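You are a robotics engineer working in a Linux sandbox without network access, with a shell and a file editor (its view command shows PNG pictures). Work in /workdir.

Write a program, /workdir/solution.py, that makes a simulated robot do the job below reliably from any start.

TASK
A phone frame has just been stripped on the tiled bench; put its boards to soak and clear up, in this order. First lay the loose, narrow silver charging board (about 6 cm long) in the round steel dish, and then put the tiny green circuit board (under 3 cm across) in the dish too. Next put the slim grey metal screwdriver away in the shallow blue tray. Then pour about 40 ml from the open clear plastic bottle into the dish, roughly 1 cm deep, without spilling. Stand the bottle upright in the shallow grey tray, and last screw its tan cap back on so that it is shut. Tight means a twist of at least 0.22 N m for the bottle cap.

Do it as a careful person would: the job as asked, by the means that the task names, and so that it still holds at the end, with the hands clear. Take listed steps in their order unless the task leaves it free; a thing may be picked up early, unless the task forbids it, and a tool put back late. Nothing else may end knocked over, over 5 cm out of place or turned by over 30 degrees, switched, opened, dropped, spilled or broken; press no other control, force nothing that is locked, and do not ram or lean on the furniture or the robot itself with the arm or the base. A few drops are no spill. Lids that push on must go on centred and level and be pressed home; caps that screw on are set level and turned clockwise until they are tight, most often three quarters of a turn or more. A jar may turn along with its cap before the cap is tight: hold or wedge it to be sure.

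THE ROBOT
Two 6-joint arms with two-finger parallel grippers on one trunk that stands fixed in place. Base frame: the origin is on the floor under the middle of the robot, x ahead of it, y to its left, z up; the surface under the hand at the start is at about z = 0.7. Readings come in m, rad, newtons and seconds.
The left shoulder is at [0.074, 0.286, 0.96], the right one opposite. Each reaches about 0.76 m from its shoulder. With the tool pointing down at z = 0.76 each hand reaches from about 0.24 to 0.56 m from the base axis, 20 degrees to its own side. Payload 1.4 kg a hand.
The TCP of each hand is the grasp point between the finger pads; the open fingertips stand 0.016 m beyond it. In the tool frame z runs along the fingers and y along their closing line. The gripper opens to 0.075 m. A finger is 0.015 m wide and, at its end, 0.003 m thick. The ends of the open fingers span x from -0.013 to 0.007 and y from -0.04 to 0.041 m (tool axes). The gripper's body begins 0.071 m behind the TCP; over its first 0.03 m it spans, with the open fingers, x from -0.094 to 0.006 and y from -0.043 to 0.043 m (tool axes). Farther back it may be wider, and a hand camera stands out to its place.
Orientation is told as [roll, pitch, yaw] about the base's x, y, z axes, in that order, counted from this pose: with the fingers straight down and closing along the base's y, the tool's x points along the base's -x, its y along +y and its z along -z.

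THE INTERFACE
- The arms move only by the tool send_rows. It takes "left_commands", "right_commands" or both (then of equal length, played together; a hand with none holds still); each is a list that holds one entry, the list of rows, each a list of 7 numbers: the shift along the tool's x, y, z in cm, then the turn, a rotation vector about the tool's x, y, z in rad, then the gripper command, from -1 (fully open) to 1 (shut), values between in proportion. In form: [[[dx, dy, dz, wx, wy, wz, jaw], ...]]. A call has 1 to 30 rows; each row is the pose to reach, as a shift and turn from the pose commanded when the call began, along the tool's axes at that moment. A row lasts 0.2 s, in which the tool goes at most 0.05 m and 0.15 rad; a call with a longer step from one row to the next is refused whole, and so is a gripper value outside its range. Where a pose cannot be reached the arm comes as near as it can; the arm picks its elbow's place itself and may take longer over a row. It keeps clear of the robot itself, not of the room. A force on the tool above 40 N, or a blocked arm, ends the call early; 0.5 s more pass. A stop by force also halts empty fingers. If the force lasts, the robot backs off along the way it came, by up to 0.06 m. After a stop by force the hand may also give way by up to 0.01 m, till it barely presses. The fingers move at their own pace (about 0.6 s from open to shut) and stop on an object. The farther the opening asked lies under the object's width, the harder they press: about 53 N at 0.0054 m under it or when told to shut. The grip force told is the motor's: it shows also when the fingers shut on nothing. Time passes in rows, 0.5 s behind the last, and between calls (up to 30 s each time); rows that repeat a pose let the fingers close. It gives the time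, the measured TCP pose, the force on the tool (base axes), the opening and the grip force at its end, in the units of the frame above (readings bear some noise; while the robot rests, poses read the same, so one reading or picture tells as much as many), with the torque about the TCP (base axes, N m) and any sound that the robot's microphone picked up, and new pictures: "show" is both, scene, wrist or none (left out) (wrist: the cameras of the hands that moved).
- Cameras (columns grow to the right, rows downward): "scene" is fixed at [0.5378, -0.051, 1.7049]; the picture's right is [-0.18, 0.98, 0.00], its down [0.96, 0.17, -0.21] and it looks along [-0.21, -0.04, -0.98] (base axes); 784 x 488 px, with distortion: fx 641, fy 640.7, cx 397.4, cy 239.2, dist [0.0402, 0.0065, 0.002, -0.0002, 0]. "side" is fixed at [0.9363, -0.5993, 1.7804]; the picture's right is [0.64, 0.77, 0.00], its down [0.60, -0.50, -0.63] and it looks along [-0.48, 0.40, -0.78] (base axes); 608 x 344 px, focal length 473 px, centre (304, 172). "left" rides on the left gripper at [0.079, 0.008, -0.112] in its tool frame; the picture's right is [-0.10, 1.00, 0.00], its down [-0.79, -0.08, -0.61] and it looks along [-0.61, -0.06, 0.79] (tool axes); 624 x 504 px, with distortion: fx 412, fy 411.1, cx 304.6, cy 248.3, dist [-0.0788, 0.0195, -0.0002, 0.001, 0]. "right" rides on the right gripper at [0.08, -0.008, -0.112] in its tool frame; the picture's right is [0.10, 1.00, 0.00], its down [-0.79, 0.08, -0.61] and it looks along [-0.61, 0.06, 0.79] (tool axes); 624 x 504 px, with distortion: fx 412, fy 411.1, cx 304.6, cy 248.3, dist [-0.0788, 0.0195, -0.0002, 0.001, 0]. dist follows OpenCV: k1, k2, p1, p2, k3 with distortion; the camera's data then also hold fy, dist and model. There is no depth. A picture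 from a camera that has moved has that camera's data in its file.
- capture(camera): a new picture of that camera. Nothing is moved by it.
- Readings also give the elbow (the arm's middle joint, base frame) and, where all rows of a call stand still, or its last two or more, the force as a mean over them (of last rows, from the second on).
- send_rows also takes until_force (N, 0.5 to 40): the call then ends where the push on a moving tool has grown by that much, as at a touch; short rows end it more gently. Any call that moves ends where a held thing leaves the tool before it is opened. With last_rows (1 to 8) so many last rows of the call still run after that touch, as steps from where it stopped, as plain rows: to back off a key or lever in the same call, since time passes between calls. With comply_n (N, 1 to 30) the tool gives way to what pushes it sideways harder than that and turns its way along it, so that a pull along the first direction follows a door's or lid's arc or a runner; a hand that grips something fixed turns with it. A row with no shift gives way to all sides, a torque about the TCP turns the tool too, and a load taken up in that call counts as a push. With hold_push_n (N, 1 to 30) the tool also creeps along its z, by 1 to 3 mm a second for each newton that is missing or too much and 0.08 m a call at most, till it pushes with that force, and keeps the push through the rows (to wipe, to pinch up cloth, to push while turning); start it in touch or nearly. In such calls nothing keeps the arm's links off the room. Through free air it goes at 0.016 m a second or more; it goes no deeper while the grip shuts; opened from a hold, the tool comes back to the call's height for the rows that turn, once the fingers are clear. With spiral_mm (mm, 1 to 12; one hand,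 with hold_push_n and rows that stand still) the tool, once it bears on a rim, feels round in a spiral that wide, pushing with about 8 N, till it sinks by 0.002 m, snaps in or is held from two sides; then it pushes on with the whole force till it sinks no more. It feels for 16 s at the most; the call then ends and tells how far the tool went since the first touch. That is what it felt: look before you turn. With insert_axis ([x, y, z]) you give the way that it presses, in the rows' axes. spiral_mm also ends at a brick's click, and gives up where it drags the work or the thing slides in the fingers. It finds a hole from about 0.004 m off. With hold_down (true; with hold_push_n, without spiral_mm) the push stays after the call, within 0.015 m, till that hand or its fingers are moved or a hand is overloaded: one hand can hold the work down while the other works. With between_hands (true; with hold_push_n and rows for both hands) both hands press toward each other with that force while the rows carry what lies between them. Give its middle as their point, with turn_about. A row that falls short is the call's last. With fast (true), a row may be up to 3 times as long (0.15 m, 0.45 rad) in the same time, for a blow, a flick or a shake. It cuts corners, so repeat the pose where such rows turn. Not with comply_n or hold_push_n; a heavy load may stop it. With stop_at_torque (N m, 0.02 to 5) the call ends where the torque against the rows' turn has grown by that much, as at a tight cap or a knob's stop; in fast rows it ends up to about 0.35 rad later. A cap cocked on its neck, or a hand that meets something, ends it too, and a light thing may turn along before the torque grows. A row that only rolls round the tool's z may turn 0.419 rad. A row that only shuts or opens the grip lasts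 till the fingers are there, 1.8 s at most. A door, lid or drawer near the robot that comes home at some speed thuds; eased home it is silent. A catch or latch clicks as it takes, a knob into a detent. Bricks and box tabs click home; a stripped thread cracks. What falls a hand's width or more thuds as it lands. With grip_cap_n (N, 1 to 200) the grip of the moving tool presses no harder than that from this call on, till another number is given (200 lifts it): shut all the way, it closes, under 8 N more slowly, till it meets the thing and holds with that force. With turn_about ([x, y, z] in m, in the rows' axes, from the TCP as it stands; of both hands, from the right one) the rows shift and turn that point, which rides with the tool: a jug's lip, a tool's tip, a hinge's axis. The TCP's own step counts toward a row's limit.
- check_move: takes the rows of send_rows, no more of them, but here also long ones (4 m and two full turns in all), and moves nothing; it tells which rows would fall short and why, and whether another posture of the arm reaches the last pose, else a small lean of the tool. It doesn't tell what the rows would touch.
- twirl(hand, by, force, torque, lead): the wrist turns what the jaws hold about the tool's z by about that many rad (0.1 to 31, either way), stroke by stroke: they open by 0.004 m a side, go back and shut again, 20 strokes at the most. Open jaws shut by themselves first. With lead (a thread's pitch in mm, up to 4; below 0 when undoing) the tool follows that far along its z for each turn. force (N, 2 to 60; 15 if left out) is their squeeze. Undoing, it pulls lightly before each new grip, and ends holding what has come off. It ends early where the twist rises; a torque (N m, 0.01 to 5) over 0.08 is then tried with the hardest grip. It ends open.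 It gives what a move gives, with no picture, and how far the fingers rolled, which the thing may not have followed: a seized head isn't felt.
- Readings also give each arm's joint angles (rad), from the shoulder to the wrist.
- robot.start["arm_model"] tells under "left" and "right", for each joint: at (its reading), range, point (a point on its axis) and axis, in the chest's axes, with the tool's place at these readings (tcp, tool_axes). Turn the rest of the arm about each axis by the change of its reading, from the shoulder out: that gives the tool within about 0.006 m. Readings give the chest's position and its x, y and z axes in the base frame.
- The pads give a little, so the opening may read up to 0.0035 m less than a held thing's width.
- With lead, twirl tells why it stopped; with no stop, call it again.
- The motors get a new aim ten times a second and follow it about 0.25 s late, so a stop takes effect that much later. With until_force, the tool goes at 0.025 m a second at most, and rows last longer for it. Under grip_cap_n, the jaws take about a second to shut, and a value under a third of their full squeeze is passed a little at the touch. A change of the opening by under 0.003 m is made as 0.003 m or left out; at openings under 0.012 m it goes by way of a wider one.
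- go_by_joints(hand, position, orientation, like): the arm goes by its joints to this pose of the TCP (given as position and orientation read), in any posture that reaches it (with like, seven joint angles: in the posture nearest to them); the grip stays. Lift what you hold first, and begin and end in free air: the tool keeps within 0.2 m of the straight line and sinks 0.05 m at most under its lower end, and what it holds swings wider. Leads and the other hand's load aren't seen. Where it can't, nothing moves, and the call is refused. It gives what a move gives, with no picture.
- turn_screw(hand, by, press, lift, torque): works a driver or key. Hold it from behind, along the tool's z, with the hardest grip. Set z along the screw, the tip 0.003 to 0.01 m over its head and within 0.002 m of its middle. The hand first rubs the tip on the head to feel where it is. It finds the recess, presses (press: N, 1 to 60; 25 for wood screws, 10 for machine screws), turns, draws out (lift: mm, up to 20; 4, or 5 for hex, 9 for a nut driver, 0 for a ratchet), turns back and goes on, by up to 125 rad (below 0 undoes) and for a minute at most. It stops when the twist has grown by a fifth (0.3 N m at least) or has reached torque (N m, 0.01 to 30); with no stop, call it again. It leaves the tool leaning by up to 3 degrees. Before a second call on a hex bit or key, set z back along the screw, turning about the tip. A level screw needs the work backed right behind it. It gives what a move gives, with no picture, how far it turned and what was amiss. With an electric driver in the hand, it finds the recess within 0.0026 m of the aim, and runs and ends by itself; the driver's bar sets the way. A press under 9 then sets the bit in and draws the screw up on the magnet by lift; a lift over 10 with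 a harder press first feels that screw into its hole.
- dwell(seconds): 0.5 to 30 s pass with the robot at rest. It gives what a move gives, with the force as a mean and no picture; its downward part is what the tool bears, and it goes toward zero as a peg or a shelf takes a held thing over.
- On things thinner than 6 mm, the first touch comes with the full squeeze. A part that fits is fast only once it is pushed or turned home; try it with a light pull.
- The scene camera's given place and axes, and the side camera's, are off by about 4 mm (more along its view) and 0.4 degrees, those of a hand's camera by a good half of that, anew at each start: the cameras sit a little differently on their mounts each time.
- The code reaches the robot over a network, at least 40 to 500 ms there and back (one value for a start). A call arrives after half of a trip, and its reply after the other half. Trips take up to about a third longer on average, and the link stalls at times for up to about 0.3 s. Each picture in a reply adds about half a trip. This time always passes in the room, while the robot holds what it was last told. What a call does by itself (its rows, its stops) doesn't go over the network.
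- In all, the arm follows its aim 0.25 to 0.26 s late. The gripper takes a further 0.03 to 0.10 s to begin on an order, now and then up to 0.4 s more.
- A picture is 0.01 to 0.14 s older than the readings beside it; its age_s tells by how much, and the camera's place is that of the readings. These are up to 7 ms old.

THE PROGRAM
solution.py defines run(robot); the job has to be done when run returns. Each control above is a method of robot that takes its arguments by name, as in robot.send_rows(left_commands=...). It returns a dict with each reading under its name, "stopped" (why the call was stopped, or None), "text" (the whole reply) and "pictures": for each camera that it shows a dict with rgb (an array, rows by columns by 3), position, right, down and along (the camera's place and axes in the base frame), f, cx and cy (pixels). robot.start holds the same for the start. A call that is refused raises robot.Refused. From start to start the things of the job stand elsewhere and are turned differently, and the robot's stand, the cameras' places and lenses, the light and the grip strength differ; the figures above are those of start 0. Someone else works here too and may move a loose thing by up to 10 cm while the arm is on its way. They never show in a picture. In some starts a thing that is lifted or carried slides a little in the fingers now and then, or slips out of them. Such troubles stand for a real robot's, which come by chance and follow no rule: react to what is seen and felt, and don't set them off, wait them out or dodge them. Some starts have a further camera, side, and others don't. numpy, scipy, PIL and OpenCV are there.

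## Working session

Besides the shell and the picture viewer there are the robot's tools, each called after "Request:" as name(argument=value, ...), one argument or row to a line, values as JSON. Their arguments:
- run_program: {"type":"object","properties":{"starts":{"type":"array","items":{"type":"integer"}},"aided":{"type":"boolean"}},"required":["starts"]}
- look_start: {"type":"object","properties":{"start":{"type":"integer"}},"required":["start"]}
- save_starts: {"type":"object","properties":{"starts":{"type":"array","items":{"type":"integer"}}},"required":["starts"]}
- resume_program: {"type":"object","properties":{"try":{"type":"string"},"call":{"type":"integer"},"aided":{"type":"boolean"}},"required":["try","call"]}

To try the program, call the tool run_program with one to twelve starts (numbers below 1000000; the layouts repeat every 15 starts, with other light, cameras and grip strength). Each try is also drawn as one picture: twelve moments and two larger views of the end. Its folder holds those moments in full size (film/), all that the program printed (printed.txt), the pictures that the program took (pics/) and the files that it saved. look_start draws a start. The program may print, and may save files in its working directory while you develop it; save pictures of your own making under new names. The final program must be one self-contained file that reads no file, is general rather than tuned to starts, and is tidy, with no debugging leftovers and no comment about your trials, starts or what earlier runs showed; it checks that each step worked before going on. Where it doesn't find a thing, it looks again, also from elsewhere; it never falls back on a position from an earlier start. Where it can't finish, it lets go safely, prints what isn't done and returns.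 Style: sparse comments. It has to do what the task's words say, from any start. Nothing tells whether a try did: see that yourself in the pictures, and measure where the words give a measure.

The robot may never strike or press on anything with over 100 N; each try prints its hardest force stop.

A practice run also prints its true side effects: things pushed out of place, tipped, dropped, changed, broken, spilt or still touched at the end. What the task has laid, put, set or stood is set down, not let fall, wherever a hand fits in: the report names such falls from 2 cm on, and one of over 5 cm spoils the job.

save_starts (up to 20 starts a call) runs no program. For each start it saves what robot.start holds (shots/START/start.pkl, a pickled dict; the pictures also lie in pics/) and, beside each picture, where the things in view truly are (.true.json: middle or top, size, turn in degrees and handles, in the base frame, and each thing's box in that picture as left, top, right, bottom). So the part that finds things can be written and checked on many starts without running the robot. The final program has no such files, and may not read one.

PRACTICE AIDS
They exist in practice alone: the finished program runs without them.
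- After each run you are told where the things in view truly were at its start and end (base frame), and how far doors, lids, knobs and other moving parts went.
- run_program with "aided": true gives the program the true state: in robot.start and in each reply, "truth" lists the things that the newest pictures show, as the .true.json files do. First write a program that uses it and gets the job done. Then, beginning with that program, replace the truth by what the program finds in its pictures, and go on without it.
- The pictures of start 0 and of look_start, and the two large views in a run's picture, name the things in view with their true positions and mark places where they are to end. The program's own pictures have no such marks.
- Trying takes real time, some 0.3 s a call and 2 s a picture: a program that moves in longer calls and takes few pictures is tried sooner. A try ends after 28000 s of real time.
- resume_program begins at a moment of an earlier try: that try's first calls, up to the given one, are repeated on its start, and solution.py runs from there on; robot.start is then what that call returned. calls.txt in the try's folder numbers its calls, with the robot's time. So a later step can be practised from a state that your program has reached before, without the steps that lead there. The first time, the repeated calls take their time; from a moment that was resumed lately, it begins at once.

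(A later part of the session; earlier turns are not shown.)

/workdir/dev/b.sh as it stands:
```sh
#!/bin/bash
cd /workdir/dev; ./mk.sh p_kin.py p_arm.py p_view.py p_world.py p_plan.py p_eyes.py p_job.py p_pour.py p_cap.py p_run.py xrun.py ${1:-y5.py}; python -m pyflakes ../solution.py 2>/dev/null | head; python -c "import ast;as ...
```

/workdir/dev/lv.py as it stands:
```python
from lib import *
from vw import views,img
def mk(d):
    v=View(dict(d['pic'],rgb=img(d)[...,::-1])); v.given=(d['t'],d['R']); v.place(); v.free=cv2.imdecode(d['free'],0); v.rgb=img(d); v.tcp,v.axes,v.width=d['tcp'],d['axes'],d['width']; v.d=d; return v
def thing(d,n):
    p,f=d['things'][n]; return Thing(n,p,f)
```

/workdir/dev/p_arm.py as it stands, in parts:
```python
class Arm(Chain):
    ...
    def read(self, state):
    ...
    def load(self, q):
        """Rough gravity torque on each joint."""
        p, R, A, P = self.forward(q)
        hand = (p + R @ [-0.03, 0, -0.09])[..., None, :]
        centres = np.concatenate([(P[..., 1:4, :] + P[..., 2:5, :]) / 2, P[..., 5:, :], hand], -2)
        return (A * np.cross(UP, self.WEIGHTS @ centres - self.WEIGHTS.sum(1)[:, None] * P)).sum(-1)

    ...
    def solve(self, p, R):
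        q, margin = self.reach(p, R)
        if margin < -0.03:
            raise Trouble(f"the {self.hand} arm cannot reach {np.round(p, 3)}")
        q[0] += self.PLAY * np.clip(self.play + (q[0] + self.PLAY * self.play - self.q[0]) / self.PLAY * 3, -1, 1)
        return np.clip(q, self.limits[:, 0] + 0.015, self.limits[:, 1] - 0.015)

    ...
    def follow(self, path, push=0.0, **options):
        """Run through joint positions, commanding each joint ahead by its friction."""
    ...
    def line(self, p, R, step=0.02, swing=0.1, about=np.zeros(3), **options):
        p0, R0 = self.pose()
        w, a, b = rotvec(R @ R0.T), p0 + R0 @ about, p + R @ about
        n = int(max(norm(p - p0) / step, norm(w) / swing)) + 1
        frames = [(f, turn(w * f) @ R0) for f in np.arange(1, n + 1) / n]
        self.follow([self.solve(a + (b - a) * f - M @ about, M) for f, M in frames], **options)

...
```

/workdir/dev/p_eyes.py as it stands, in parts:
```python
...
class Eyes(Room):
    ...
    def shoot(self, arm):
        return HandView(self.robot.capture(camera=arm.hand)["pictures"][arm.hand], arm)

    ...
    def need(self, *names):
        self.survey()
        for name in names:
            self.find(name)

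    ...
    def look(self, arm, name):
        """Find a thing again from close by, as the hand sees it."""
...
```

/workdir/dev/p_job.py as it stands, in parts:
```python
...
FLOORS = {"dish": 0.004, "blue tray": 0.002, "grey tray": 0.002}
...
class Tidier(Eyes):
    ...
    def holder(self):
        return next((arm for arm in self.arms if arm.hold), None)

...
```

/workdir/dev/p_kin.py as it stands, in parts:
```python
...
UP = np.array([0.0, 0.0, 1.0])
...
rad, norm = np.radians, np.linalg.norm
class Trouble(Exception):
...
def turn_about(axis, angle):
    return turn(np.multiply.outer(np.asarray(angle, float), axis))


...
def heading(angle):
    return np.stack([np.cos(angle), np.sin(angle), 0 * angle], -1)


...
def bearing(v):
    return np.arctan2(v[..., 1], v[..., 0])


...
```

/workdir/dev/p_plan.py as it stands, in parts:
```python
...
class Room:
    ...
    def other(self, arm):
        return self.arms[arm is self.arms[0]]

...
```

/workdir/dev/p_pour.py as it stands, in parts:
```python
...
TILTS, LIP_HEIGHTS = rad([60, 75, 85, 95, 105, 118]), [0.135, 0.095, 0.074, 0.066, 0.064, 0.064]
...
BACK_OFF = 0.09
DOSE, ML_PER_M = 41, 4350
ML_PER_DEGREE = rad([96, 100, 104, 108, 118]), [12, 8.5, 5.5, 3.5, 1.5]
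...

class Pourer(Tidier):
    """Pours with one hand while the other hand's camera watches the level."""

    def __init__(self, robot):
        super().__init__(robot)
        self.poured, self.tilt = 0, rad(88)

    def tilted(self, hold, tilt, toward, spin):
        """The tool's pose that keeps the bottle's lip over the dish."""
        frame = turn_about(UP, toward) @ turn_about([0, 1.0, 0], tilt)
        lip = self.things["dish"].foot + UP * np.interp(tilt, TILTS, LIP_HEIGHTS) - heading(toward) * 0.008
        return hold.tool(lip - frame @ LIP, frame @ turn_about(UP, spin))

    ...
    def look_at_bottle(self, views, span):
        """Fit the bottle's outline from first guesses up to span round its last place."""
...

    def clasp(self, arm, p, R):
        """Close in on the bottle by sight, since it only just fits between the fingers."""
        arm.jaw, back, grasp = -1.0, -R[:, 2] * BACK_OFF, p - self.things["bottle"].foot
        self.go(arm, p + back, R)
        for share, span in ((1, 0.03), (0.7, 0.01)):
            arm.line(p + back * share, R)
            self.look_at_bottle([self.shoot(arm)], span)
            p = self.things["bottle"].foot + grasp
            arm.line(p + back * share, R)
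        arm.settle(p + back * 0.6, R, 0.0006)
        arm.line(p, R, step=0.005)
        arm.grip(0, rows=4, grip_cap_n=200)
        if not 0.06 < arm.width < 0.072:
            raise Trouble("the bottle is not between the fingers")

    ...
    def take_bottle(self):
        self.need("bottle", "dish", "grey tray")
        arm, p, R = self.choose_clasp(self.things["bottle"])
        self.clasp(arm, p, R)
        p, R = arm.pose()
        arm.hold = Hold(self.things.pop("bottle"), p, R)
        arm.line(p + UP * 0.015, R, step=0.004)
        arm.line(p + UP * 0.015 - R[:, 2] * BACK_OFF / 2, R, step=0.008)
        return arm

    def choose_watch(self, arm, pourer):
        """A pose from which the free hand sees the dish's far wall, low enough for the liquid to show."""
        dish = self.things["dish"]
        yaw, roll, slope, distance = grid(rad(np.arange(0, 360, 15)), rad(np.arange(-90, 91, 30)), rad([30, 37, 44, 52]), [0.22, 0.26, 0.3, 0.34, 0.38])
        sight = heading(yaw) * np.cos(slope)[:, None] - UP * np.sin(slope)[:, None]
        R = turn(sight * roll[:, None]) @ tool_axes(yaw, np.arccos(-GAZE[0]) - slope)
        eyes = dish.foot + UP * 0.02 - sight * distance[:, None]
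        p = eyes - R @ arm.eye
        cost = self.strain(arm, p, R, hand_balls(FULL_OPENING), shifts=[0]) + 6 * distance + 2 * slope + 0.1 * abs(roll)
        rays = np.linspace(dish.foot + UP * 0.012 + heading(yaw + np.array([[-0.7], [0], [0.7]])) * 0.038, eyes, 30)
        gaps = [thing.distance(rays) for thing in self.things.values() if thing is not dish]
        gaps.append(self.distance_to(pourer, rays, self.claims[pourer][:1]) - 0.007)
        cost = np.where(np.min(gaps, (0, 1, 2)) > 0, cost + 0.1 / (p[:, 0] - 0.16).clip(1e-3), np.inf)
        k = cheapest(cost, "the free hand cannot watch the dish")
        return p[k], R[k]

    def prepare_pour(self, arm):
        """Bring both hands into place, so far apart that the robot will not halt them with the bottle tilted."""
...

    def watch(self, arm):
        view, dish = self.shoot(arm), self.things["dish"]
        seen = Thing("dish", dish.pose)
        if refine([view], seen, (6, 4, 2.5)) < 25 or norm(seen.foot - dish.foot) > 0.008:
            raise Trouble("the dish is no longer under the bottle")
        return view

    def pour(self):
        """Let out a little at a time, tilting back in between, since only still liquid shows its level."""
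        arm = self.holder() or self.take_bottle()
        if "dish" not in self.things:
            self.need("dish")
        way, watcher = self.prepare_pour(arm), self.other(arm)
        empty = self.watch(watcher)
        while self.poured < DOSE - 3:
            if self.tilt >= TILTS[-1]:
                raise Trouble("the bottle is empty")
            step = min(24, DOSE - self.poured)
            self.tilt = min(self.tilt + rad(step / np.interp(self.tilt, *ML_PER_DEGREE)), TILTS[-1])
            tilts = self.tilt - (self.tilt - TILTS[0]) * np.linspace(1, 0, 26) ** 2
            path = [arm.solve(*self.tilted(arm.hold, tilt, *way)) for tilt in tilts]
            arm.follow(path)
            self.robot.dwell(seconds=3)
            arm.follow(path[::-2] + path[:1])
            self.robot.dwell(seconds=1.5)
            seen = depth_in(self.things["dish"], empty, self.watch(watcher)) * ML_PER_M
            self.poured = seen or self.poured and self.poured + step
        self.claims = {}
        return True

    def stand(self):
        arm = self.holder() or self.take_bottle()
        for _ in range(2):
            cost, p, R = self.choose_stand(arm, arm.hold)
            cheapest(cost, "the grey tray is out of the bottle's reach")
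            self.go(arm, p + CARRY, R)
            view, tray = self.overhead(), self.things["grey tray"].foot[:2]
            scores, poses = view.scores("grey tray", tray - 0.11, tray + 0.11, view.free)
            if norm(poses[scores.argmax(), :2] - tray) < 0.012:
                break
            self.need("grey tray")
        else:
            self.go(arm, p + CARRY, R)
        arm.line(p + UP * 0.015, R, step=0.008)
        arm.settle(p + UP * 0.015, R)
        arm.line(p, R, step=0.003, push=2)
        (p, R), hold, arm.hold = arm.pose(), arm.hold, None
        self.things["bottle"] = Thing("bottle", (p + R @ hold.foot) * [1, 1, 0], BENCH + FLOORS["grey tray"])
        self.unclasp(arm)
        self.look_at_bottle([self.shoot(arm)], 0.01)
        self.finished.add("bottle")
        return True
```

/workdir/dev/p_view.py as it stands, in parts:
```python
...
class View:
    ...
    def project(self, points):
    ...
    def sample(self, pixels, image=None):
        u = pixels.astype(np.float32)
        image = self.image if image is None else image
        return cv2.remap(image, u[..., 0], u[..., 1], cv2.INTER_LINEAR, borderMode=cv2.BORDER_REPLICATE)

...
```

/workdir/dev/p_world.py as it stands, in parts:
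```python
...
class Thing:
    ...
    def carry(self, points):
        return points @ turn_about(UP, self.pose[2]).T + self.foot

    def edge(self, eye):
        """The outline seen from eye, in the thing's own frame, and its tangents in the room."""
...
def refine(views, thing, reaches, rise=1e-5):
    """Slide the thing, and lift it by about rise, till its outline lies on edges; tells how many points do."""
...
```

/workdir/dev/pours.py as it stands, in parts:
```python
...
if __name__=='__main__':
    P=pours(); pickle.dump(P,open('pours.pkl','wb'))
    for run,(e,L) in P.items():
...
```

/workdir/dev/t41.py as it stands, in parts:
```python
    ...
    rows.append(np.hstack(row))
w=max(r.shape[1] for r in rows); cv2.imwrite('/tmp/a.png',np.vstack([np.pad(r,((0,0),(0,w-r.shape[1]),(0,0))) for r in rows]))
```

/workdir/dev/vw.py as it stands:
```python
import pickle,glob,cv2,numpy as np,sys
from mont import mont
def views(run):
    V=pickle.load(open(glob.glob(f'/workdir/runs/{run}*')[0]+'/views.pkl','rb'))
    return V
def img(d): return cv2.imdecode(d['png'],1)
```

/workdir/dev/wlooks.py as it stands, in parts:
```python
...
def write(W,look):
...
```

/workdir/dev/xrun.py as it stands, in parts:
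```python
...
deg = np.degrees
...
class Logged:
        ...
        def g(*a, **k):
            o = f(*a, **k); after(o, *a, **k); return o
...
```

```bash
cd /workdir/dev; cat > t42.py <<'E'
from lv import *
P=pickle.load(open('pours.pkl','rb'))
heights=np.arange(0.0,0.030,0.00025)
def wall(d):
    v=mk(d); dish=thing(d,'dish'); refine([v],dish,(6,4,2.5))
    z,around=np.meshgrid(heights,np.linspace(-1.1,1.1,200),indexing='ij')
    w=heading(bearing(dish.foot-v.t)+around)*(0.0368+0.18*z)[...,None]+UP*z[...,None]
    u=v.project(dish.foot+w); return v.sample(u),v.sample(u,v.rgb)
rows=[]
for run,(e,L) in P.items():
    if len(L)<3 or sys.argv[1:] and not any(a in run for a in sys.argv[1:]): continue
    a,ra=wall(e); r=[[],[],[]]
    for d,dd,t in L[-7:]:
        b,rb=wall(d); df=b-a
        r[0].append(np.clip(rb[::-1]*1.5,0,255)); r[1].append(np.repeat(np.clip(128+df[::-1,:,1:2]*600,0,255),3,2)); r[2].append(np.repeat(np.clip(128+df[::-1,:,0:1]*300,0,255),3,2))
    rows+= [np.hstack(x) for x in r]
    print(run,[t for _,_,t in L[-7:]])
w=max(r.shape[1] for r in rows); cv2.imwrite('/tmp/a.png',np.vstack([np.pad(r,((0,2),(0,w-r.shape[1]),(0,0))) for r in rows]).astype(np.uint8))
E
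python t42.py
```

```text
036_start211 [96.0, 98.0, 100.3, 103.3, 106.2, 107.2, 108.2]
044_start210 [96.0, 98.0, 100.3, 103.3, 106.6, 108.9, 111.1]
044_start212 [90.0, 92.0, 94.0, 96.0, 98.0, 100.3, 103.3]
044_start217 [98.0, 100.3, 103.3, 107.1, 110.1, 111.8, 113.2]
```

View /tmp/a.png

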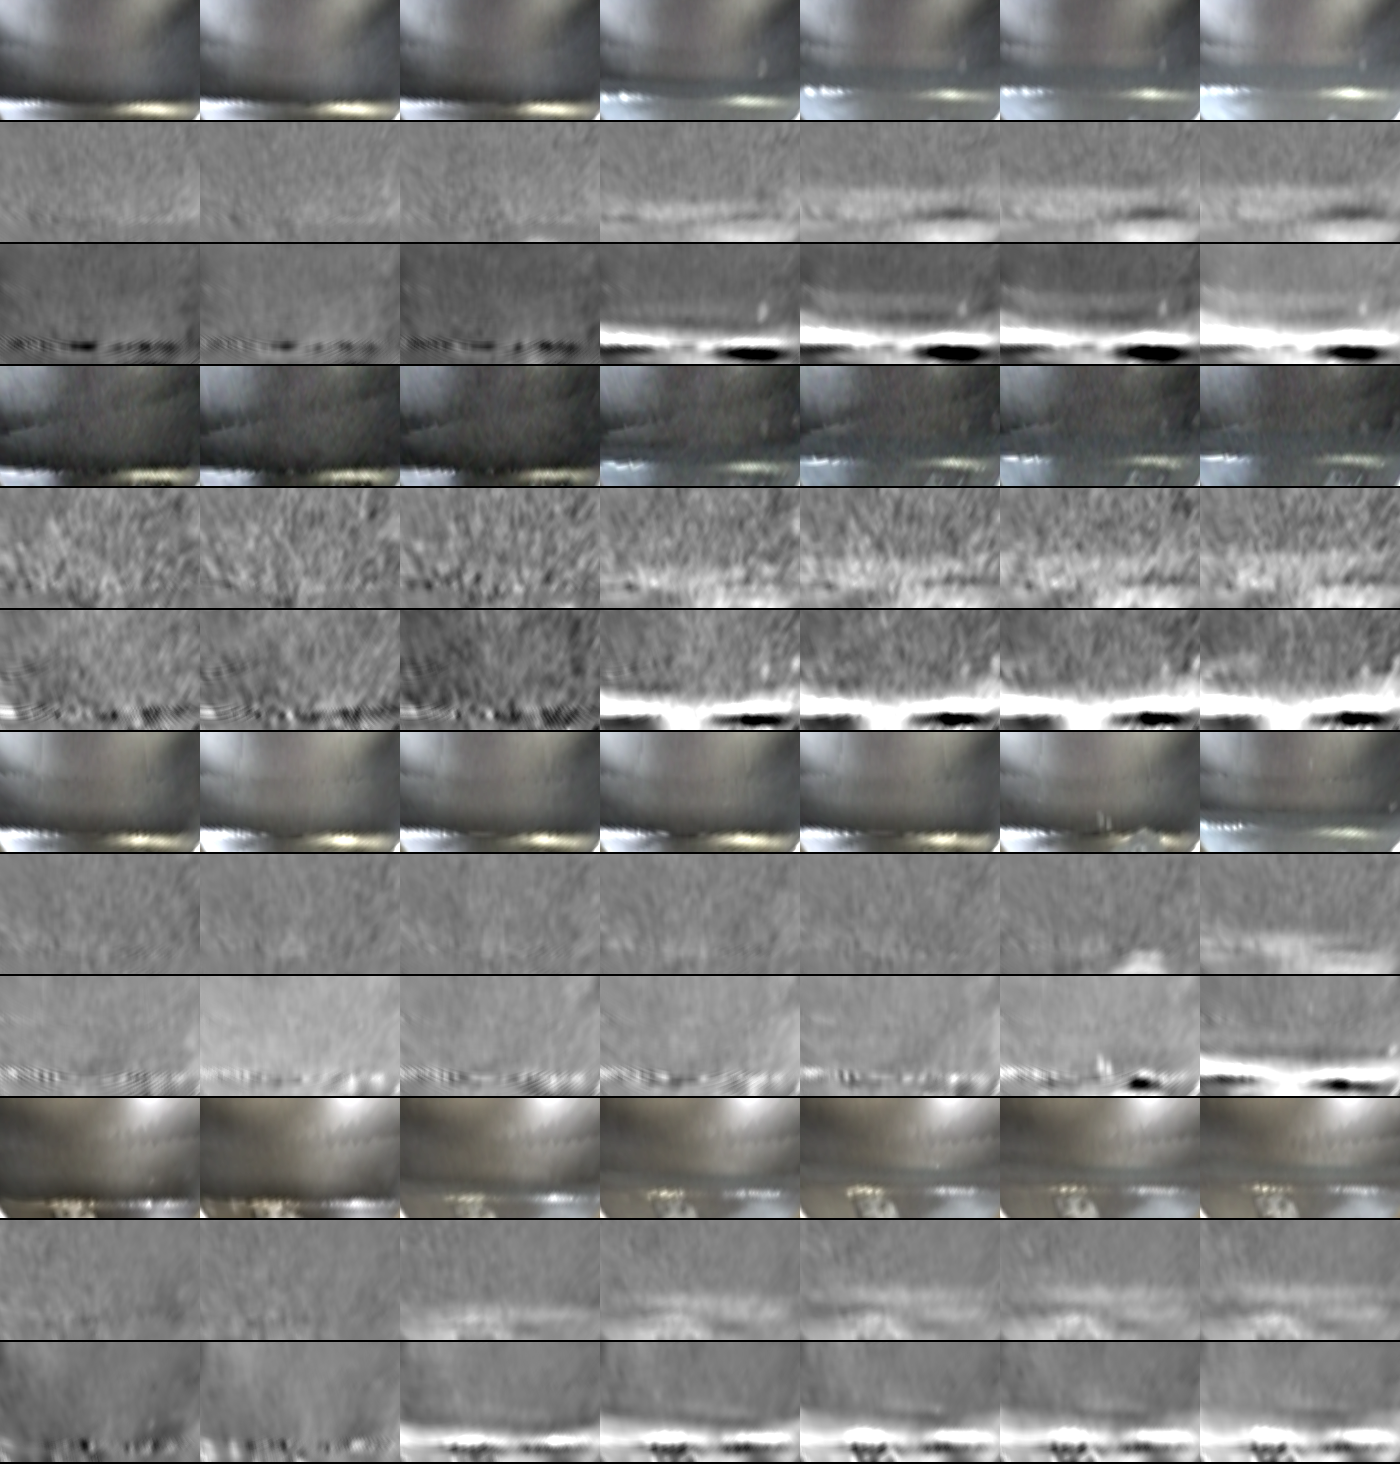

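```bash
cd /workdir/dev; cat > t43.py <<'E'
from lv import *
P=pickle.load(open('pours.pkl','rb'))
H=np.arange(-0.004,0.026,0.00025); FL=0.004
def wall(d):
    v=mk(d); dish=thing(d,'dish'); refine([v],dish,(6,4,2.5))
    z,around=np.meshgrid(H,np.linspace(-.7,.7,70),indexing='ij')
    w=heading(bearing(dish.foot-v.t)+around)*(0.0368+0.18*z)[...,None]+UP*z[...,None]
    sl=np.arcsin((v.t-dish.foot)[2]/norm(v.t-dish.foot+heading(bearing(v.t-dish.foot))*.037))
    return v.sample(v.project(dish.foot+w)),sl
def blue(a,b):
    bl=np.median((b-a)[...,1],1); st=np.correlate(bl,np.repeat([.1,-.1],10),'valid'); st[H[10:-9]<.005]=0
    return (H[st.argmax()+10]-FL)*1e3,st.max(),np.std(st[H[10:-9]>.017])
def refr(a,b,sl):
    ti=np.pi/2-sl; k=np.tan(ti)/np.tan(np.arcsin(np.sin(ti)/1.36)); out=[]
    ds=np.arange(0,.016,.00025)
    ga=np.gradient(gaussian_filter1d(np.exp(a[...,0]),2,axis=0),axis=0); gb=np.gradient(gaussian_filter1d(np.exp(b[...,0]),2,axis=0),axis=0)
    for d in ds:
        L=FL+d; z=np.minimum(H,np.maximum(L-(L-H)*k,H-d*(1-1/k)))
        w=np.stack([np.interp(z,H,c) for c in np.exp(a[...,0]).T],1); g=np.gradient(gaussian_filter1d(w,2,axis=0),axis=0)
        m=(H>.003)&(H<.018)
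        out.append((g[m]*gb[m]).sum()/norm(g[m])/norm(gb[m]))
    return ds[np.argmax(out)]*1e3,max(out)
for run,(e,L) in P.items():
    if len(L)<3 or sys.argv[1:] and not any(a in run for a in sys.argv[1:]): continue
    a,sl=wall(e); print(run,deg(sl).round())
    for d,dd,t in L[-8:]:
        b,_=wall(d); print('   %.1f old %.1f'%(t,dd),' blue %.1f (%.3f noise %.3f)'%blue(a,b),' refr %.1f (%.2f)'%refr(a,b,sl))
E
python t43.py
```

```text
036_start211 30.0
   94.0 old 0.0  blue 6.5 (0.006 noise 0.002)  refr 0.0 (0.97)
   96.0 old 0.0  blue 11.0 (0.007 noise 0.002)  refr 0.0 (0.97)
   98.0 old 0.0  blue 10.3 (0.009 noise 0.001)  refr 0.0 (0.98)
   100.3 old 0.0  blue 14.3 (0.006 noise 0.003)  refr 0.0 (0.97)
   103.3 old 5.3  blue 5.8 (0.048 noise 0.001)  refr 3.5 (0.91)
   106.2 old 8.5  blue 9.3 (0.051 noise 0.002)  refr 6.5 (0.89)
   107.2 old 8.5  blue 9.5 (0.052 noise 0.002)  refr 7.0 (0.89)
   108.2 old 9.0  blue 10.0 (0.051 noise 0.002)  refr 7.2 (0.91)
044_start210 30.0
   94.0 old 0.0  blue 6.0 (0.013 noise 0.006)  refr 0.2 (0.94)
   96.0 old 0.0  blue 7.3 (0.014 noise 0.006)  refr 0.0 (0.97)
   98.0 old 0.0  blue 3.5 (0.017 noise 0.002)  refr 0.0 (0.96)
   100.3 old 0.0  blue 7.5 (0.012 noise 0.004)  refr 0.0 (0.97)
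   103.3 old 4.8  blue 6.3 (0.050 noise 0.006)  refr 4.0 (0.90)
   106.6 old 7.3  blue 8.5 (0.064 noise 0.003)  refr 6.0 (0.89)
   108.9 old 7.8  blue 9.0 (0.051 noise 0.007)  refr 7.0 (0.88)
   111.1 old 8.8  blue 9.8 (0.062 noise 0.009)  refr 7.5 (0.88)
044_start212 30.0
   90.0 old 0.0  blue 6.5 (0.010 noise 0.001)  refr 0.0 (0.99)
   92.0 old 0.0  blue 7.5 (0.008 noise 0.001)  refr 0.0 (0.98)
   94.0 old 0.0  blue 6.0 (0.010 noise 0.001)  refr 0.2 (0.97)
   96.0 old 0.0  blue 5.5 (0.008 noise 0.002)  refr 0.2 (0.97)
   98.0 old 0.0  blue 6.3 (0.005 noise 0.000)  refr 0.2 (0.96)
   100.3 old 0.0  blue 3.5 (0.015 noise 0.000)  refr 1.0 (0.79)
   103.3 old 8.8  blue 6.3 (0.050 noise 0.002)  refr 4.0 (0.82)
044_start217 30.0
   96.0 old 0.0  blue 7.8 (0.005 noise 0.001)  refr 0.0 (0.97)
   98.0 old 0.0  blue 13.8 (0.005 noise 0.003)  refr 0.0 (0.98)
   100.3 old 0.0  blue 14.3 (0.004 noise 0.001)  refr 0.0 (0.96)
   103.3 old 4.0  blue 4.3 (0.040 noise 0.002)  refr 3.5 (0.82)
   107.1 old 6.8  blue 7.3 (0.041 noise 0.002)  refr 5.8 (0.78)
   110.1 old 8.3  blue 9.0 (0.040 noise 0.002)  refr 7.0 (0.78)
   111.8 old 8.5  blue 9.3 (0.041 noise 0.002)  refr 7.2 (0.75)
   113.2 old 8.8  blue 9.8 (0.040 noise 0.004)  refr 7.5 (0.76)
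```

```bash
cd /workdir/dev; python - <<'E'
from lib import *
C=pickle.load(open('/workdir/runs/044_start210/calls.pkl','rb'))
for i in (139,140,141,142,143,144,145,186,188,190,191):
    n,k,o=C[i-1]; print(i,n,{a:(np.array(b[0][-1]).round(3),len(b[0])) if 'commands' in a else b for a,b in k.items()},o.get('right_position'),o.get('right_orientation'),o.get('right_joint angles'))
E
sed -n 138,142p ../runs/044_start210/calls.txt | cut -c1-150
```

```text
139 check_move {'right_commands': (array([-1.928, -0.513, -1.559,  0.066,  1.014,  0.015,  1.   ]), 6)} None None None
140 capture {'camera': 'left'} None None None
141 send_rows {'right_commands': (array([0.204, 0.323, 2.874, 0.027, 0.532, 0.01 , 1.   ]), 27)} [0.562, -0.1998, 0.7814] [-0.054, 0.565, 2.026] [0.445, 1.089, 0.0, 1.173, 0.81, 2.135, -1.618]
142 dwell {'seconds': 3} [0.5618, -0.1997, 0.7812] [-0.052, 0.565, 2.028] [0.445, 1.091, 0.0, 1.173, 0.81, 2.135, -1.616]
143 send_rows {'right_commands': (array([ 1.565, -0.305, -2.385, -0.03 , -0.532, -0.003,  1.   ]), 15)} [0.561, -0.1974, 0.8105] [-0.016, 0.056, 2.041] [0.304, 1.038, 0.0, 0.956, 1.121, 1.623, -1.738]
144 dwell {'seconds': 1.5} [0.5611, -0.1975, 0.8105] [-0.016, 0.056, 2.041] [0.304, 1.038, 0.0, 0.956, 1.121, 1.623, -1.738]
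145 capture {'camera': 'left'} None None None
186 send_rows {'right_commands': (array([-1.355,  0.077,  0.603,  0.057,  0.898, -0.002,  1.   ]), 27)} [0.5568, -0.1916, 0.8017] [-0.098, 0.929, 1.986] [0.534, 1.178, 0.0, 1.138, 0.822, 2.503, -1.504]
188 send_rows {'right_commands': (array([ 1.313, -0.072,  0.688, -0.057, -0.898,  0.002,  1.   ]), 15)} [0.5618, -0.2011, 0.8101] [-0.019, 0.059, 2.039] [0.297, 1.033, 0.0, 0.969, 1.11, 1.625, -1.742]
190 capture {'camera': 'left'} None None None
191 send_rows {'left_commands': (array([ -7.24 , -33.468, -34.228,  -0.406,   0.866,  -2.148,  -1.   ]), 25)} [0.562, -0.2012, 0.8101] [-0.019, 0.059, 2.039] [0.297, 1.033, 0.0, 0.969, 1.11, 1.625, -1.744]
138 329.0 s send_rows
139 329.1 s check_move
140 329.4 s capture
141 335.6 s send_rows
142 339.2 s dwell
```

```bash
cd /workdir/dev; cat > ../solution.py <<'E'
import numpy as np
from scipy.spatial.transform import Rotation
def run(robot):
    o=robot.dwell(seconds=.5)
    R=Rotation.from_euler('xyz',o['right_orientation']).as_matrix()@np.diag([-1.,1,-1])
    s=R.T@np.array([-.01,-.12,.01])*100
    o=robot.send_rows(right_commands=[[[*(s*f),0,0,0,1] for f in np.linspace(.1,1,10)]])
    o=robot.send_rows(right_commands=[[[0,0,0,0,1.2*f,0,1] for f in np.linspace(.04,1,28)]])
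    print(o['right_position'],o['right_orientation'],o['stopped'])
    robot.dwell(seconds=10)
    o=robot.send_rows(right_commands=[[[0,0,0,0,-1.2*f,0,1] for f in np.linspace(.04,1,28)]])
    robot.dwell(seconds=3)
E
```

```text
(no output)
```

Request:
resume_program(
  try="044_start210",
  call=140,
  aided=true,
)

```text
start 210: the program ran to its end; ended at 360 s after 6 calls; force stops 0; side effects: alcohol bottle tipped; spilled 62 ml or g; alcohol bottle is still touched; something was spilt; picture: runs/045_start210/film.png
truly, at the start (base frame, m): charging board middle [0.334, 0.073, 0.702], turned 14.0 degrees; dish top [0.529, -0.134, 0.704], turned 172.0 degrees; small circuit board middle [0.327, 0.174, 0.701], turned -60.0 degrees; steel alcohol dish middle [0.529, -0.134, 0.716], turned 172.0 degrees; grey precision screwdriver middle [0.443, 0.214, 0.704], turned 33.0 degrees; board tray top [0.505, 0.061, 0.702], turned 6.0 degrees; alcohol bottle middle [0.611, -0.286, 0.778], turned 104.0 degrees; scrap tray top [0.363, -0.298, 0.702], turned -175.0 degrees; grey scrap tray middle [0.363, -0.298, 0.712], turned -175.0 degrees; bottle cap middle [0.39, -0.06, 0.711], turned -90.0 degrees; blue board tray middle [0.505, 0.061, 0.712], turned 6.0 degrees
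truly, at the end (base frame, m): charging board middle [0.529, -0.136, 0.706], turned 20.0 degrees; dish top [0.527, -0.135, 0.704], turned 172.0 degrees; small circuit board middle [0.52, -0.125, 0.707], turned 118.0 degrees; steel alcohol dish middle [0.527, -0.135, 0.716], turned 172.0 degrees; grey precision screwdriver middle [0.499, 0.06, 0.706], turned 30.0 degrees; board tray top [0.505, 0.061, 0.702], turned 6.0 degrees; alcohol bottle middle [0.556, -0.318, 0.813], turned -143.0 degrees; scrap tray top [0.363, -0.298, 0.702], turned -175.0 degrees; blue board tray middle [0.505, 0.061, 0.712], turned 6.0 degrees; foil tape strip middle [0.634, -0.062, 0.702], turned -90.0 degrees; grey scrap tray middle [0.363, -0.298, 0.712], turned -175.0 degrees; foil tape tail middle [0.654, -0.062, 0.702], turned to -0.2 degrees (shut 0.0, open 100.0); foil tape tail middle [0.67, -0.062, 0.702], turned to 0.2 degrees (shut 0.0, open 100.0); stripped phone frame middle [0.65, -0.1, 0.703], turned -90.0 degrees; bottle cap middle [0.39, -0.06, 0.711], turned -90.0 degrees; small ivory phone shell middle [0.729, 0.201, 0.709], turned -95.0 degrees
truly, parts that move: foil tape tail turns from 0 (shut) to 100 (open) degrees: -0.2 at the start, -0.2 to -0.2 on the way, -0.2 at the end; foil tape tail turns from 0 (shut) to 100 (open) degrees: 0.2 at the start, 0.2 to 0.2 on the way, 0.2 at the end; foil tape tail turns from 0 (shut) to 100 (open) degrees: -0.2 at the start, -0.2 to -0.2 on the way, -0.2 at the end
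[0.554, -0.3177, 0.8208] [-0.142, 1.236, 1.913] None
```

Request:
resume_program(
  try="044_start210",
  call=190,
  aided=true,
)

```text
start 210: the program ran to its end; ended at 520 s after 6 calls; force stops 0; side effects: alcohol bottle tipped; spilled 16 ml or g; alcohol bottle is still touched; something was spilt; picture: runs/046_start210/film.png
truly, at the start (base frame, m): charging board middle [0.334, 0.073, 0.702], turned 14.0 degrees; dish top [0.529, -0.134, 0.704], turned 172.0 degrees; small circuit board middle [0.327, 0.174, 0.701], turned -60.0 degrees; steel alcohol dish middle [0.529, -0.134, 0.716], turned 172.0 degrees; grey precision screwdriver middle [0.443, 0.214, 0.704], turned 33.0 degrees; board tray top [0.505, 0.061, 0.702], turned 6.0 degrees; alcohol bottle middle [0.611, -0.286, 0.778], turned 104.0 degrees; scrap tray top [0.363, -0.298, 0.702], turned -175.0 degrees; grey scrap tray middle [0.363, -0.298, 0.712], turned -175.0 degrees; bottle cap middle [0.39, -0.06, 0.711], turned -90.0 degrees; blue board tray middle [0.505, 0.061, 0.712], turned 6.0 degrees
truly, at the end (base frame, m): charging board middle [0.529, -0.136, 0.706], turned 20.0 degrees; dish top [0.527, -0.135, 0.704], turned 172.0 degrees; small circuit board middle [0.52, -0.125, 0.707], turned 118.0 degrees; steel alcohol dish middle [0.527, -0.135, 0.716], turned 172.0 degrees; grey precision screwdriver middle [0.499, 0.06, 0.706], turned 30.0 degrees; board tray top [0.505, 0.061, 0.702], turned 6.0 degrees; alcohol bottle middle [0.557, -0.325, 0.812], turned -144.0 degrees; scrap tray top [0.363, -0.298, 0.702], turned -175.0 degrees; blue board tray middle [0.505, 0.061, 0.712], turned 6.0 degrees; foil tape strip middle [0.634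, -0.062, 0.702], turned -90.0 degrees; grey scrap tray middle [0.363, -0.298, 0.712], turned -175.0 degrees; foil tape tail middle [0.654, -0.062, 0.702], turned to -0.2 degrees (shut 0.0, open 100.0); foil tape tail middle [0.67, -0.062, 0.702], turned to 0.2 degrees (shut 0.0, open 100.0); stripped phone frame middle [0.65, -0.1, 0.703], turned -90.0 degrees; bottle cap middle [0.39, -0.06, 0.711], turned -90.0 degrees; narrow charger lead tip middle [0.643, -0.543, 0.703], turned 179.0 degrees
truly, parts that move: foil tape tail turns from 0 (shut) to 100 (open) degrees: -0.2 at the start, -0.2 to -0.2 on the way, -0.2 at the end; near board catch slides from 0 (shut) to 1 (open) mm: -0 at the start, -0 to -0 on the way, -0 at the end; foil tape tail turns from 0 (shut) to 100 (open) degrees: 0.2 at the start, 0.2 to 0.2 on the way, 0.2 at the end; far board catch slides from 0 (shut) to 1 (open) mm: -0 at the start, -0 to -0 on the way, -0 at the end
[0.5544, -0.3242, 0.8205] [-0.154, 1.236, 1.888] None
```

```bash
cd /workdir/dev; cat > t43.py <<'E'
from lv import *
P=pickle.load(open('pours.pkl','rb'))
WALL=np.arange(-0.006,0.022,0.00025)
def wall(d):
    v=mk(d); dish=thing(d,'dish'); refine([v],dish,(6,4,2.5))
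    z,around=np.meshgrid(WALL+.004,np.linspace(-.7,.7,70),indexing='ij')
    w=heading(bearing(dish.foot-v.t)+around)*(0.0368+0.18*z)[...,None]+UP*z[...,None]
    return v.sample(v.project(dish.foot+w))
def lift(a,b):
    old,new=(np.gradient(np.exp(w[...,0]),axis=0) for w in (a,b))
    c=[(old[12:44]*new[12+k:44+k]).sum()/norm(old[12:44])/norm(new[12+k:44+k]) for k in range(28)]
    return np.argmax(c)*.25,max(c),c[0]
def blue(a,b):
    st=np.correlate(np.median((b-a)[...,1],1),np.repeat([.1,-.1],10),'same')*(WALL>.001)*(WALL<.018)
    return WALL[st.argmax()]*1e3,st.max()
for run,(e,L) in P.items():
    if len(L)<3 or sys.argv[1:] and not any(a in run for a in sys.argv[1:]): continue
    a=wall(e); print(run)
    for d,dd,t in L[-7:]:
        b=wall(d); l=lift(a,b); bl=blue(a,b); print('   %.1f old %.1f'%(t,dd),' blue %.1f (%.3f)'%bl,' lift %.2f (%.2f %.2f)'%l,'ratio %.2f'%(l[0]/bl[0]))
E
python t43.py
cat > t44.py <<'E'
from lv import *
for run,ns in (('044_start210',(243,246)),('044_start212',(233,236,261,264,289,292,319,322))):
    V={v['n']:v for v in views(run)}
    for n in ns:
        v=mk(V[n]); b=thing(V[n],'bottle'); t=np.array(V[n]['truth']['alcohol bottle']['centre'])
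        if n==246: b=thing(V[243],'bottle')
        out=[]
        for rise in (.002,1e-5):
            g=Thing('bottle',b.pose,b.floor); c=refine([v],g,(12,6,2.5),rise); out.append((c,((g.foot-b.foot)*1e3).round(1).tolist()))
        print(run,n,((b.foot-t)[:2]*1e3).round(1),out)
E
python t44.py
```

```text
036_start211
   96.0 old 0.0  blue 11.0 (0.007)  lift 0.00 (0.94 0.94) ratio 0.00
   98.0 old 0.0  blue 10.3 (0.009)  lift 0.00 (0.96 0.96) ratio 0.00
   100.3 old 0.0  blue 14.3 (0.006)  lift 0.00 (0.95 0.95) ratio 0.00
   103.3 old 5.3  blue 5.8 (0.048)  lift 1.75 (0.95 -0.11) ratio 0.30
   106.2 old 8.5  blue 9.3 (0.051)  lift 3.25 (0.93 -0.38) ratio 0.35
   107.2 old 8.5  blue 9.5 (0.052)  lift 3.50 (0.95 -0.34) ratio 0.37
   108.2 old 9.0  blue 10.0 (0.051)  lift 3.50 (0.94 -0.28) ratio 0.35
044_start210
   96.0 old 0.0  blue 7.3 (0.014)  lift 0.00 (0.94 0.94) ratio 0.00
   98.0 old 0.0  blue 3.5 (0.017)  lift 0.00 (0.93 0.93) ratio 0.00
   100.3 old 0.0  blue 7.5 (0.012)  lift 0.00 (0.95 0.95) ratio 0.00
   103.3 old 4.8  blue 6.3 (0.050)  lift 2.00 (0.94 -0.28) ratio 0.32
   106.6 old 7.3  blue 8.5 (0.064)  lift 3.00 (0.93 -0.46) ratio 0.35
   108.9 old 7.8  blue 9.0 (0.051)  lift 3.50 (0.91 -0.31) ratio 0.39
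   111.1 old 8.8  blue 9.8 (0.062)  lift 3.75 (0.90 -0.27) ratio 0.38
044_start212
   90.0 old 0.0  blue 6.5 (0.010)  lift 0.00 (0.94 0.94) ratio 0.00
   92.0 old 0.0  blue 7.5 (0.008)  lift 0.00 (0.97 0.97) ratio 0.00
   94.0 old 0.0  blue 6.0 (0.010)  lift 0.00 (0.93 0.93) ratio 0.00
   96.0 old 0.0  blue 5.5 (0.008)  lift 0.25 (0.96 0.94) ratio 0.05
   98.0 old 0.0  blue 6.3 (0.005)  lift 0.00 (0.95 0.95) ratio 0.00
   100.3 old 0.0  blue 3.5 (0.015)  lift 0.50 (0.64 0.56) ratio 0.14
   103.3 old 8.8  blue 6.3 (0.050)  lift 2.00 (0.86 -0.23) ratio 0.32
044_start217
   98.0 old 0.0  blue 13.8 (0.005)  lift 0.00 (0.95 0.95) ratio 0.00
   100.3 old 0.0  blue 14.3 (0.004)  lift 0.00 (0.93 0.93) ratio 0.00
   103.3 old 4.0  blue 4.3 (0.040)  lift 1.75 (0.84 -0.05) ratio 0.41
   107.1 old 6.8  blue 7.3 (0.041)  lift 3.00 (0.84 -0.43) ratio 0.41
   110.1 old 8.3  blue 9.0 (0.040)  lift 3.50 (0.83 -0.27) ratio 0.39
   111.8 old 8.5  blue 9.3 (0.041)  lift 3.50 (0.78 -0.13) ratio 0.38
   113.2 old 8.8  blue 9.8 (0.040)  lift 3.75 (0.78 -0.08) ratio 0.38
044_start210 243 [0.2 2. ] [(np.int64(88), [-2.1, 7.2, 0.2]), (np.int64(94), [-2.1, 7.3, -0.0])]
044_start210 246 [0.2 2. ] [(np.int64(78), [-6.3, 11.7, 1.5]), (np.int64(77), [-6.6, 12.1, 0.0])]
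044_start212 233 [-2.  -4.3] [(np.int64(104), [-2.8, 3.6, 3.3]), (np.int64(83), [-4.4, 4.6, 0.0])]
044_start212 236 [-4.8 -0.7] [(np.int64(110), [-0.1, -0.1, 1.8]), (np.int64(85), [-1.0, 0.5, 0.0])]
044_start212 261 [-2.5 -4.2] [(np.int64(110), [-1.8, 3.9, 3.0]), (np.int64(96), [-2.8, 4.9, 0.0])]
044_start212 264 [-4.4 -0.2] [(np.int64(107), [0.2, -0.7, 2.3]), (np.int64(98), [-0.4, -0.1, 0.0])]
044_start212 289 [-3.3 -3.8] [(np.int64(74), [-1.1, 5.1, 2.5]), (np.int64(75), [-2.2, 6.6, 0.0])]
044_start212 292 [-4.   1.3] [(np.int64(93), [-0.7, 0.3, 1.7]), (np.int64(72), [-1.7, 2.5, 0.0])]
044_start212 319 [-2.7 -3.7] [(np.int64(101), [-1.4, 4.9, 2.6]), (np.int64(74), [-2.4, 6.7, 0.0])]
044_start212 322 [-3.8  1.1] [(np.int64(117), [0.0, -0.6, 2.4]), (np.int64(65), [-1.4, 1.9, 0.0])]
```

```bash
cd /workdir/dev; cat > t45.py <<'E'
from lv import *
V={v['n']:v for v in views('044_start210')}; ims=[]
for n in (243,246):
    v=mk(V[n]); b=thing(V[243],'bottle'); im=cv2.resize(np.clip(v.rgb*1.6,0,255).astype(np.uint8),None,fx=2,fy=2,interpolation=cv2.INTER_CUBIC)
    g=Thing('bottle',b.pose,b.floor); refine([v],g,(12,6,2.5),.002)
    for th,c in ((b,(0,255,0)),(g,(0,0,255))):
        for u in v.project(th.carry(th.edge(v.t)[0]))[::3]: cv2.circle(im,tuple(np.int32(u*2+.5)),1,c,-1)
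    ims.append(im[:760,300:1000][::-1,::-1])
cv2.imwrite('/tmp/a.png',np.hstack(ims))
E
python t45.py
```

```text
(no output)
```

View /tmp/a.png

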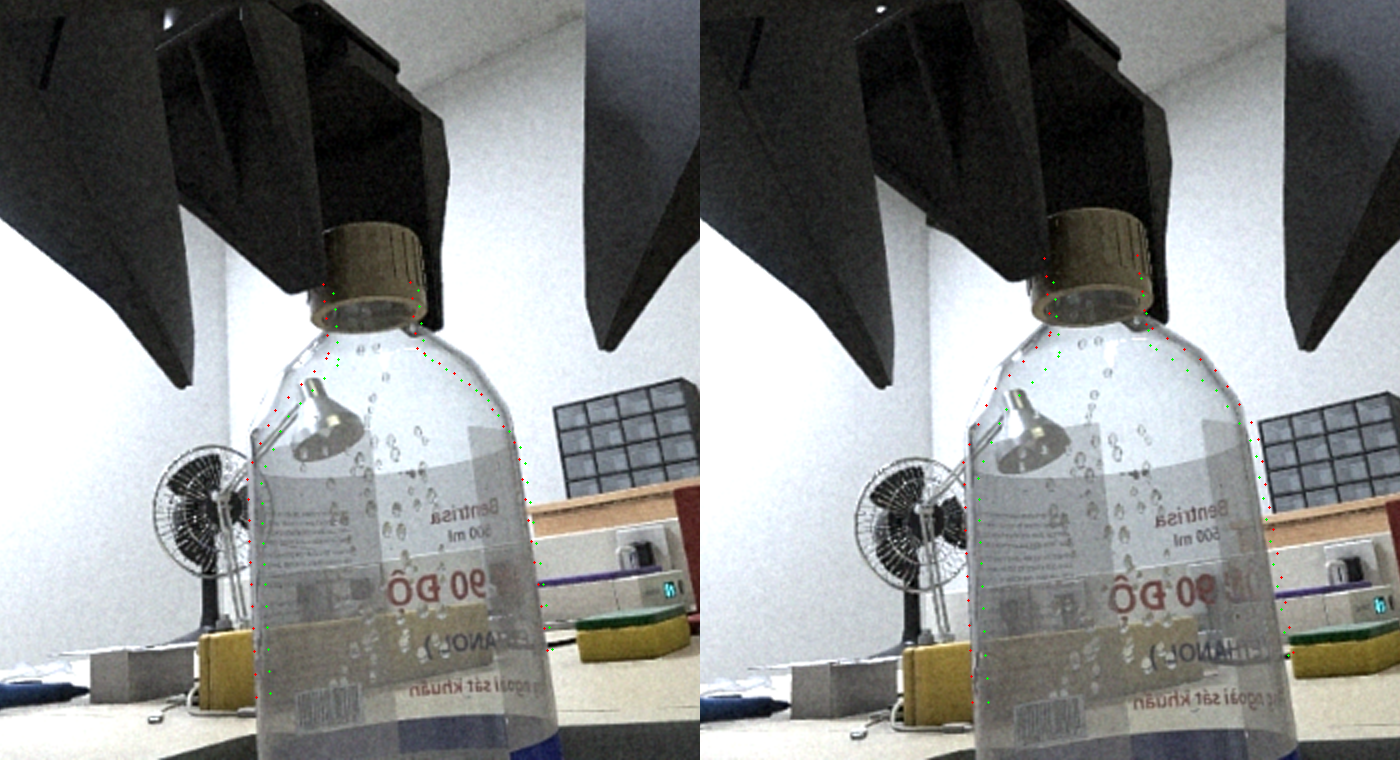

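```bash
cd /workdir/dev; python - <<'E'
import re
def sub(f,a,b,n=1):
    s=open(f).read(); assert s.count(a)>=1,(f,a); open(f,'w').write(s.replace(a,b) if n==0 else s.replace(a,b,n))
s=open('p_pour.py').read()
i,j=s.index('DOSE, ML_PER_M'),s.index('class Pourer')
s=s[:i]+'''DOSE, ML_PER_M = 40, 4700
ML_PER_DEGREE = rad([96, 100, 104, 108, 118]), [12, 9, 5.5, 3.5, 1.5]
DEPTHS = np.arange(-24, 88) * 0.00025


def depth_in(before, after, known):
    """The liquid's depth, from two unrolled pictures of the dish's far wall and its depth in the first.

    Refraction lifts the floor's edge, which tells the depth roughly; the top of the bluer band tells it closely."""
    old, new = (np.gradient(np.exp(wall[..., 0]), axis=0)[12:] for wall in (before, after))
    lift = np.argmax([(old[:36] * new[k:k + 36]).sum() / norm(new[k:k + 36]) for k in range(24)])
    rough = known + (DEPTHS[lift] - DEPTHS[0]) / 0.37
    steps = np.correlate(np.median((after - before)[..., 1], 1), np.repeat([0.1, -0.1], 10), "same") * (abs(DEPTHS - rough) < 0.003)
    return DEPTHS[steps.argmax()] if steps.max() > 0.025 and lift > 2 else rough


'''+s[j:]
open('p_pour.py','w').write(s)
sub('p_pour.py','rad([30, 37, 44, 52])','rad([30, 35, 42])')
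s=open('p_pour.py').read()
i,j=s.index('    def watch(self, arm):'),s.index('    def stand(self):')
s=s[:i]+'''    def watch(self, arm):
        """The dish's far wall, unrolled into rows of equal depth."""
        view, dish = self.shoot(arm), self.things["dish"]
        last = dish.foot
        if refine([view], dish, (6, 4, 2.5)) < 30 or norm(dish.foot - last) > 0.006:
            raise Trouble("the dish is no longer under the bottle")
        z, around = np.meshgrid(DEPTHS + FLOORS["dish"], np.linspace(-0.7, 0.7, 70), indexing="ij")
        wall = heading(bearing(dish.foot - view.t) + around) * (0.0368 + 0.18 * z)[..., None] + UP * z[..., None]
        return view.sample(view.project(dish.foot + wall))

    def pour(self):
        """Let out a little at a time, tilting back in between, since only still liquid shows its level."""
        arm = self.holder() or self.take_bottle()
        if "dish" not in self.things:
            self.need("dish")
        way, watcher = self.prepare_pour(arm), self.other(arm)
        poses = functools.partial(self.tilted, arm.hold, copy.copy(self.things["dish"]))
        before, known = self.watch(watcher), self.poured / ML_PER_M
        while self.poured < DOSE - 2.5 and self.tilt < TILTS[-1]:
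            step = min(24, DOSE - self.poured)
            self.tilt = min(self.tilt + rad(step / np.interp(self.tilt, *ML_PER_DEGREE)), TILTS[-1])
            path = [arm.solve(*poses(tilt, *way)) for tilt in self.tilt - (self.tilt - TILTS[0]) * np.linspace(1, 0, 26) ** 2]
            arm.follow(path)
            self.robot.dwell(seconds=3)
            arm.follow(path[::-2] + path[:1])
            self.robot.dwell(seconds=1.5)
            self.poured = depth_in(before, self.watch(watcher), known) * ML_PER_M
        self.claims = {}
        if self.poured < 0.8 * DOSE:
            print(f"The bottle gave only about {self.poured:.0f} ml.")
        return True

'''+s[j:]
s=s.replace('''    def tilted(self, hold, tilt, toward, spin):
        """The tool's pose that keeps the bottle's lip over the dish."""
        frame = turn_about(UP, toward) @ turn_about([0, 1.0, 0], tilt)
        lip = self.things["dish"].foot + UP''','''    def tilted(self, hold, tilt, toward, spin):
        """The tool's pose that keeps the bottle's lip over the dish."""
        frame = turn_about(UP, toward) @ turn_about([0, 1.0, 0], tilt)
        lip = self.things["dish"].foot + UP''')
s=s.replace('''        poses = functools.partial(self.tilted, arm.hold, copy.copy(self.things["dish"]))
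        before, known = self.watch(watcher), self.poured / ML_PER_M''','''        seen, known = copy.copy(self.things["dish"]), self.poured / ML_PER_M
        before = self.watch(watcher, seen)''').replace('''            path = [arm.solve(*poses(tilt, *way)) for tilt in self.tilt - (self.tilt - TILTS[0]) * np.linspace(1, 0, 26) ** 2]
''','''            tilts = self.tilt - (self.tilt - TILTS[0]) * np.linspace(1, 0, 26) ** 2
            path = [arm.solve(*self.tilted(arm.hold, tilt, *way)) for tilt in tilts]
''').replace('self.watch(watcher), known)','self.watch(watcher, seen), known)').replace('''    def watch(self, arm):
        """The dish's far wall, unrolled into rows of equal depth."""
        view, dish = self.shoot(arm), self.things["dish"]
        last = dish.foot
''','''    def watch(self, arm, dish):
        """The dish's far wall, unrolled into rows of equal depth; the rim is fitted anew, as a resting arm creeps."""
        view, last = self.shoot(arm), dish.foot
''')
s=s.replace('''        for share, span in ((1, 0.03), (0.7, 0.01)):
            arm.line(p + back * share, R)
            self.look_at_bottle([self.shoot(arm)], span)
            p = self.things["bottle"].foot + grasp
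            arm.line(p + back * share, R)
''','''        for share, span in ((1, 0.03), (0.7, 0.01)):
            arm.line(p + back * share, R)
            p = look([self.shoot(arm)], span) + grasp
            arm.line(p + back * share, R)
''').replace('def clasp(self, arm, p, R):','def clasp(self, arm, p, R, look):').replace('''        self.clasp(arm, p, R)
''','''        self.clasp(arm, p, R, lambda *sight: self.look_at_bottle(*sight) * [1, 1, 0] + UP * self.things["bottle"].floor)
''')
open('p_pour.py','w').write(s)
E
grep -n "clasp" p_*.py
```

```text
p_cap.py:115:        self.clasp(other, self.things["bottle"].foot + grasp, R)
p_cap.py:130:        self.unclasp(other)
p_pour.py:57:    def choose_clasp(self, bottle):
p_pour.py:85:    def clasp(self, arm, p, R, look):
p_pour.py:99:    def unclasp(self, arm):
p_pour.py:106:        arm, p, R = self.choose_clasp(self.things["bottle"])
p_pour.py:107:        self.clasp(arm, p, R, lambda *sight: self.look_at_bottle(*sight) * [1, 1, 0] + UP * self.things["bottle"].floor)
p_pour.py:197:        self.unclasp(arm)
```

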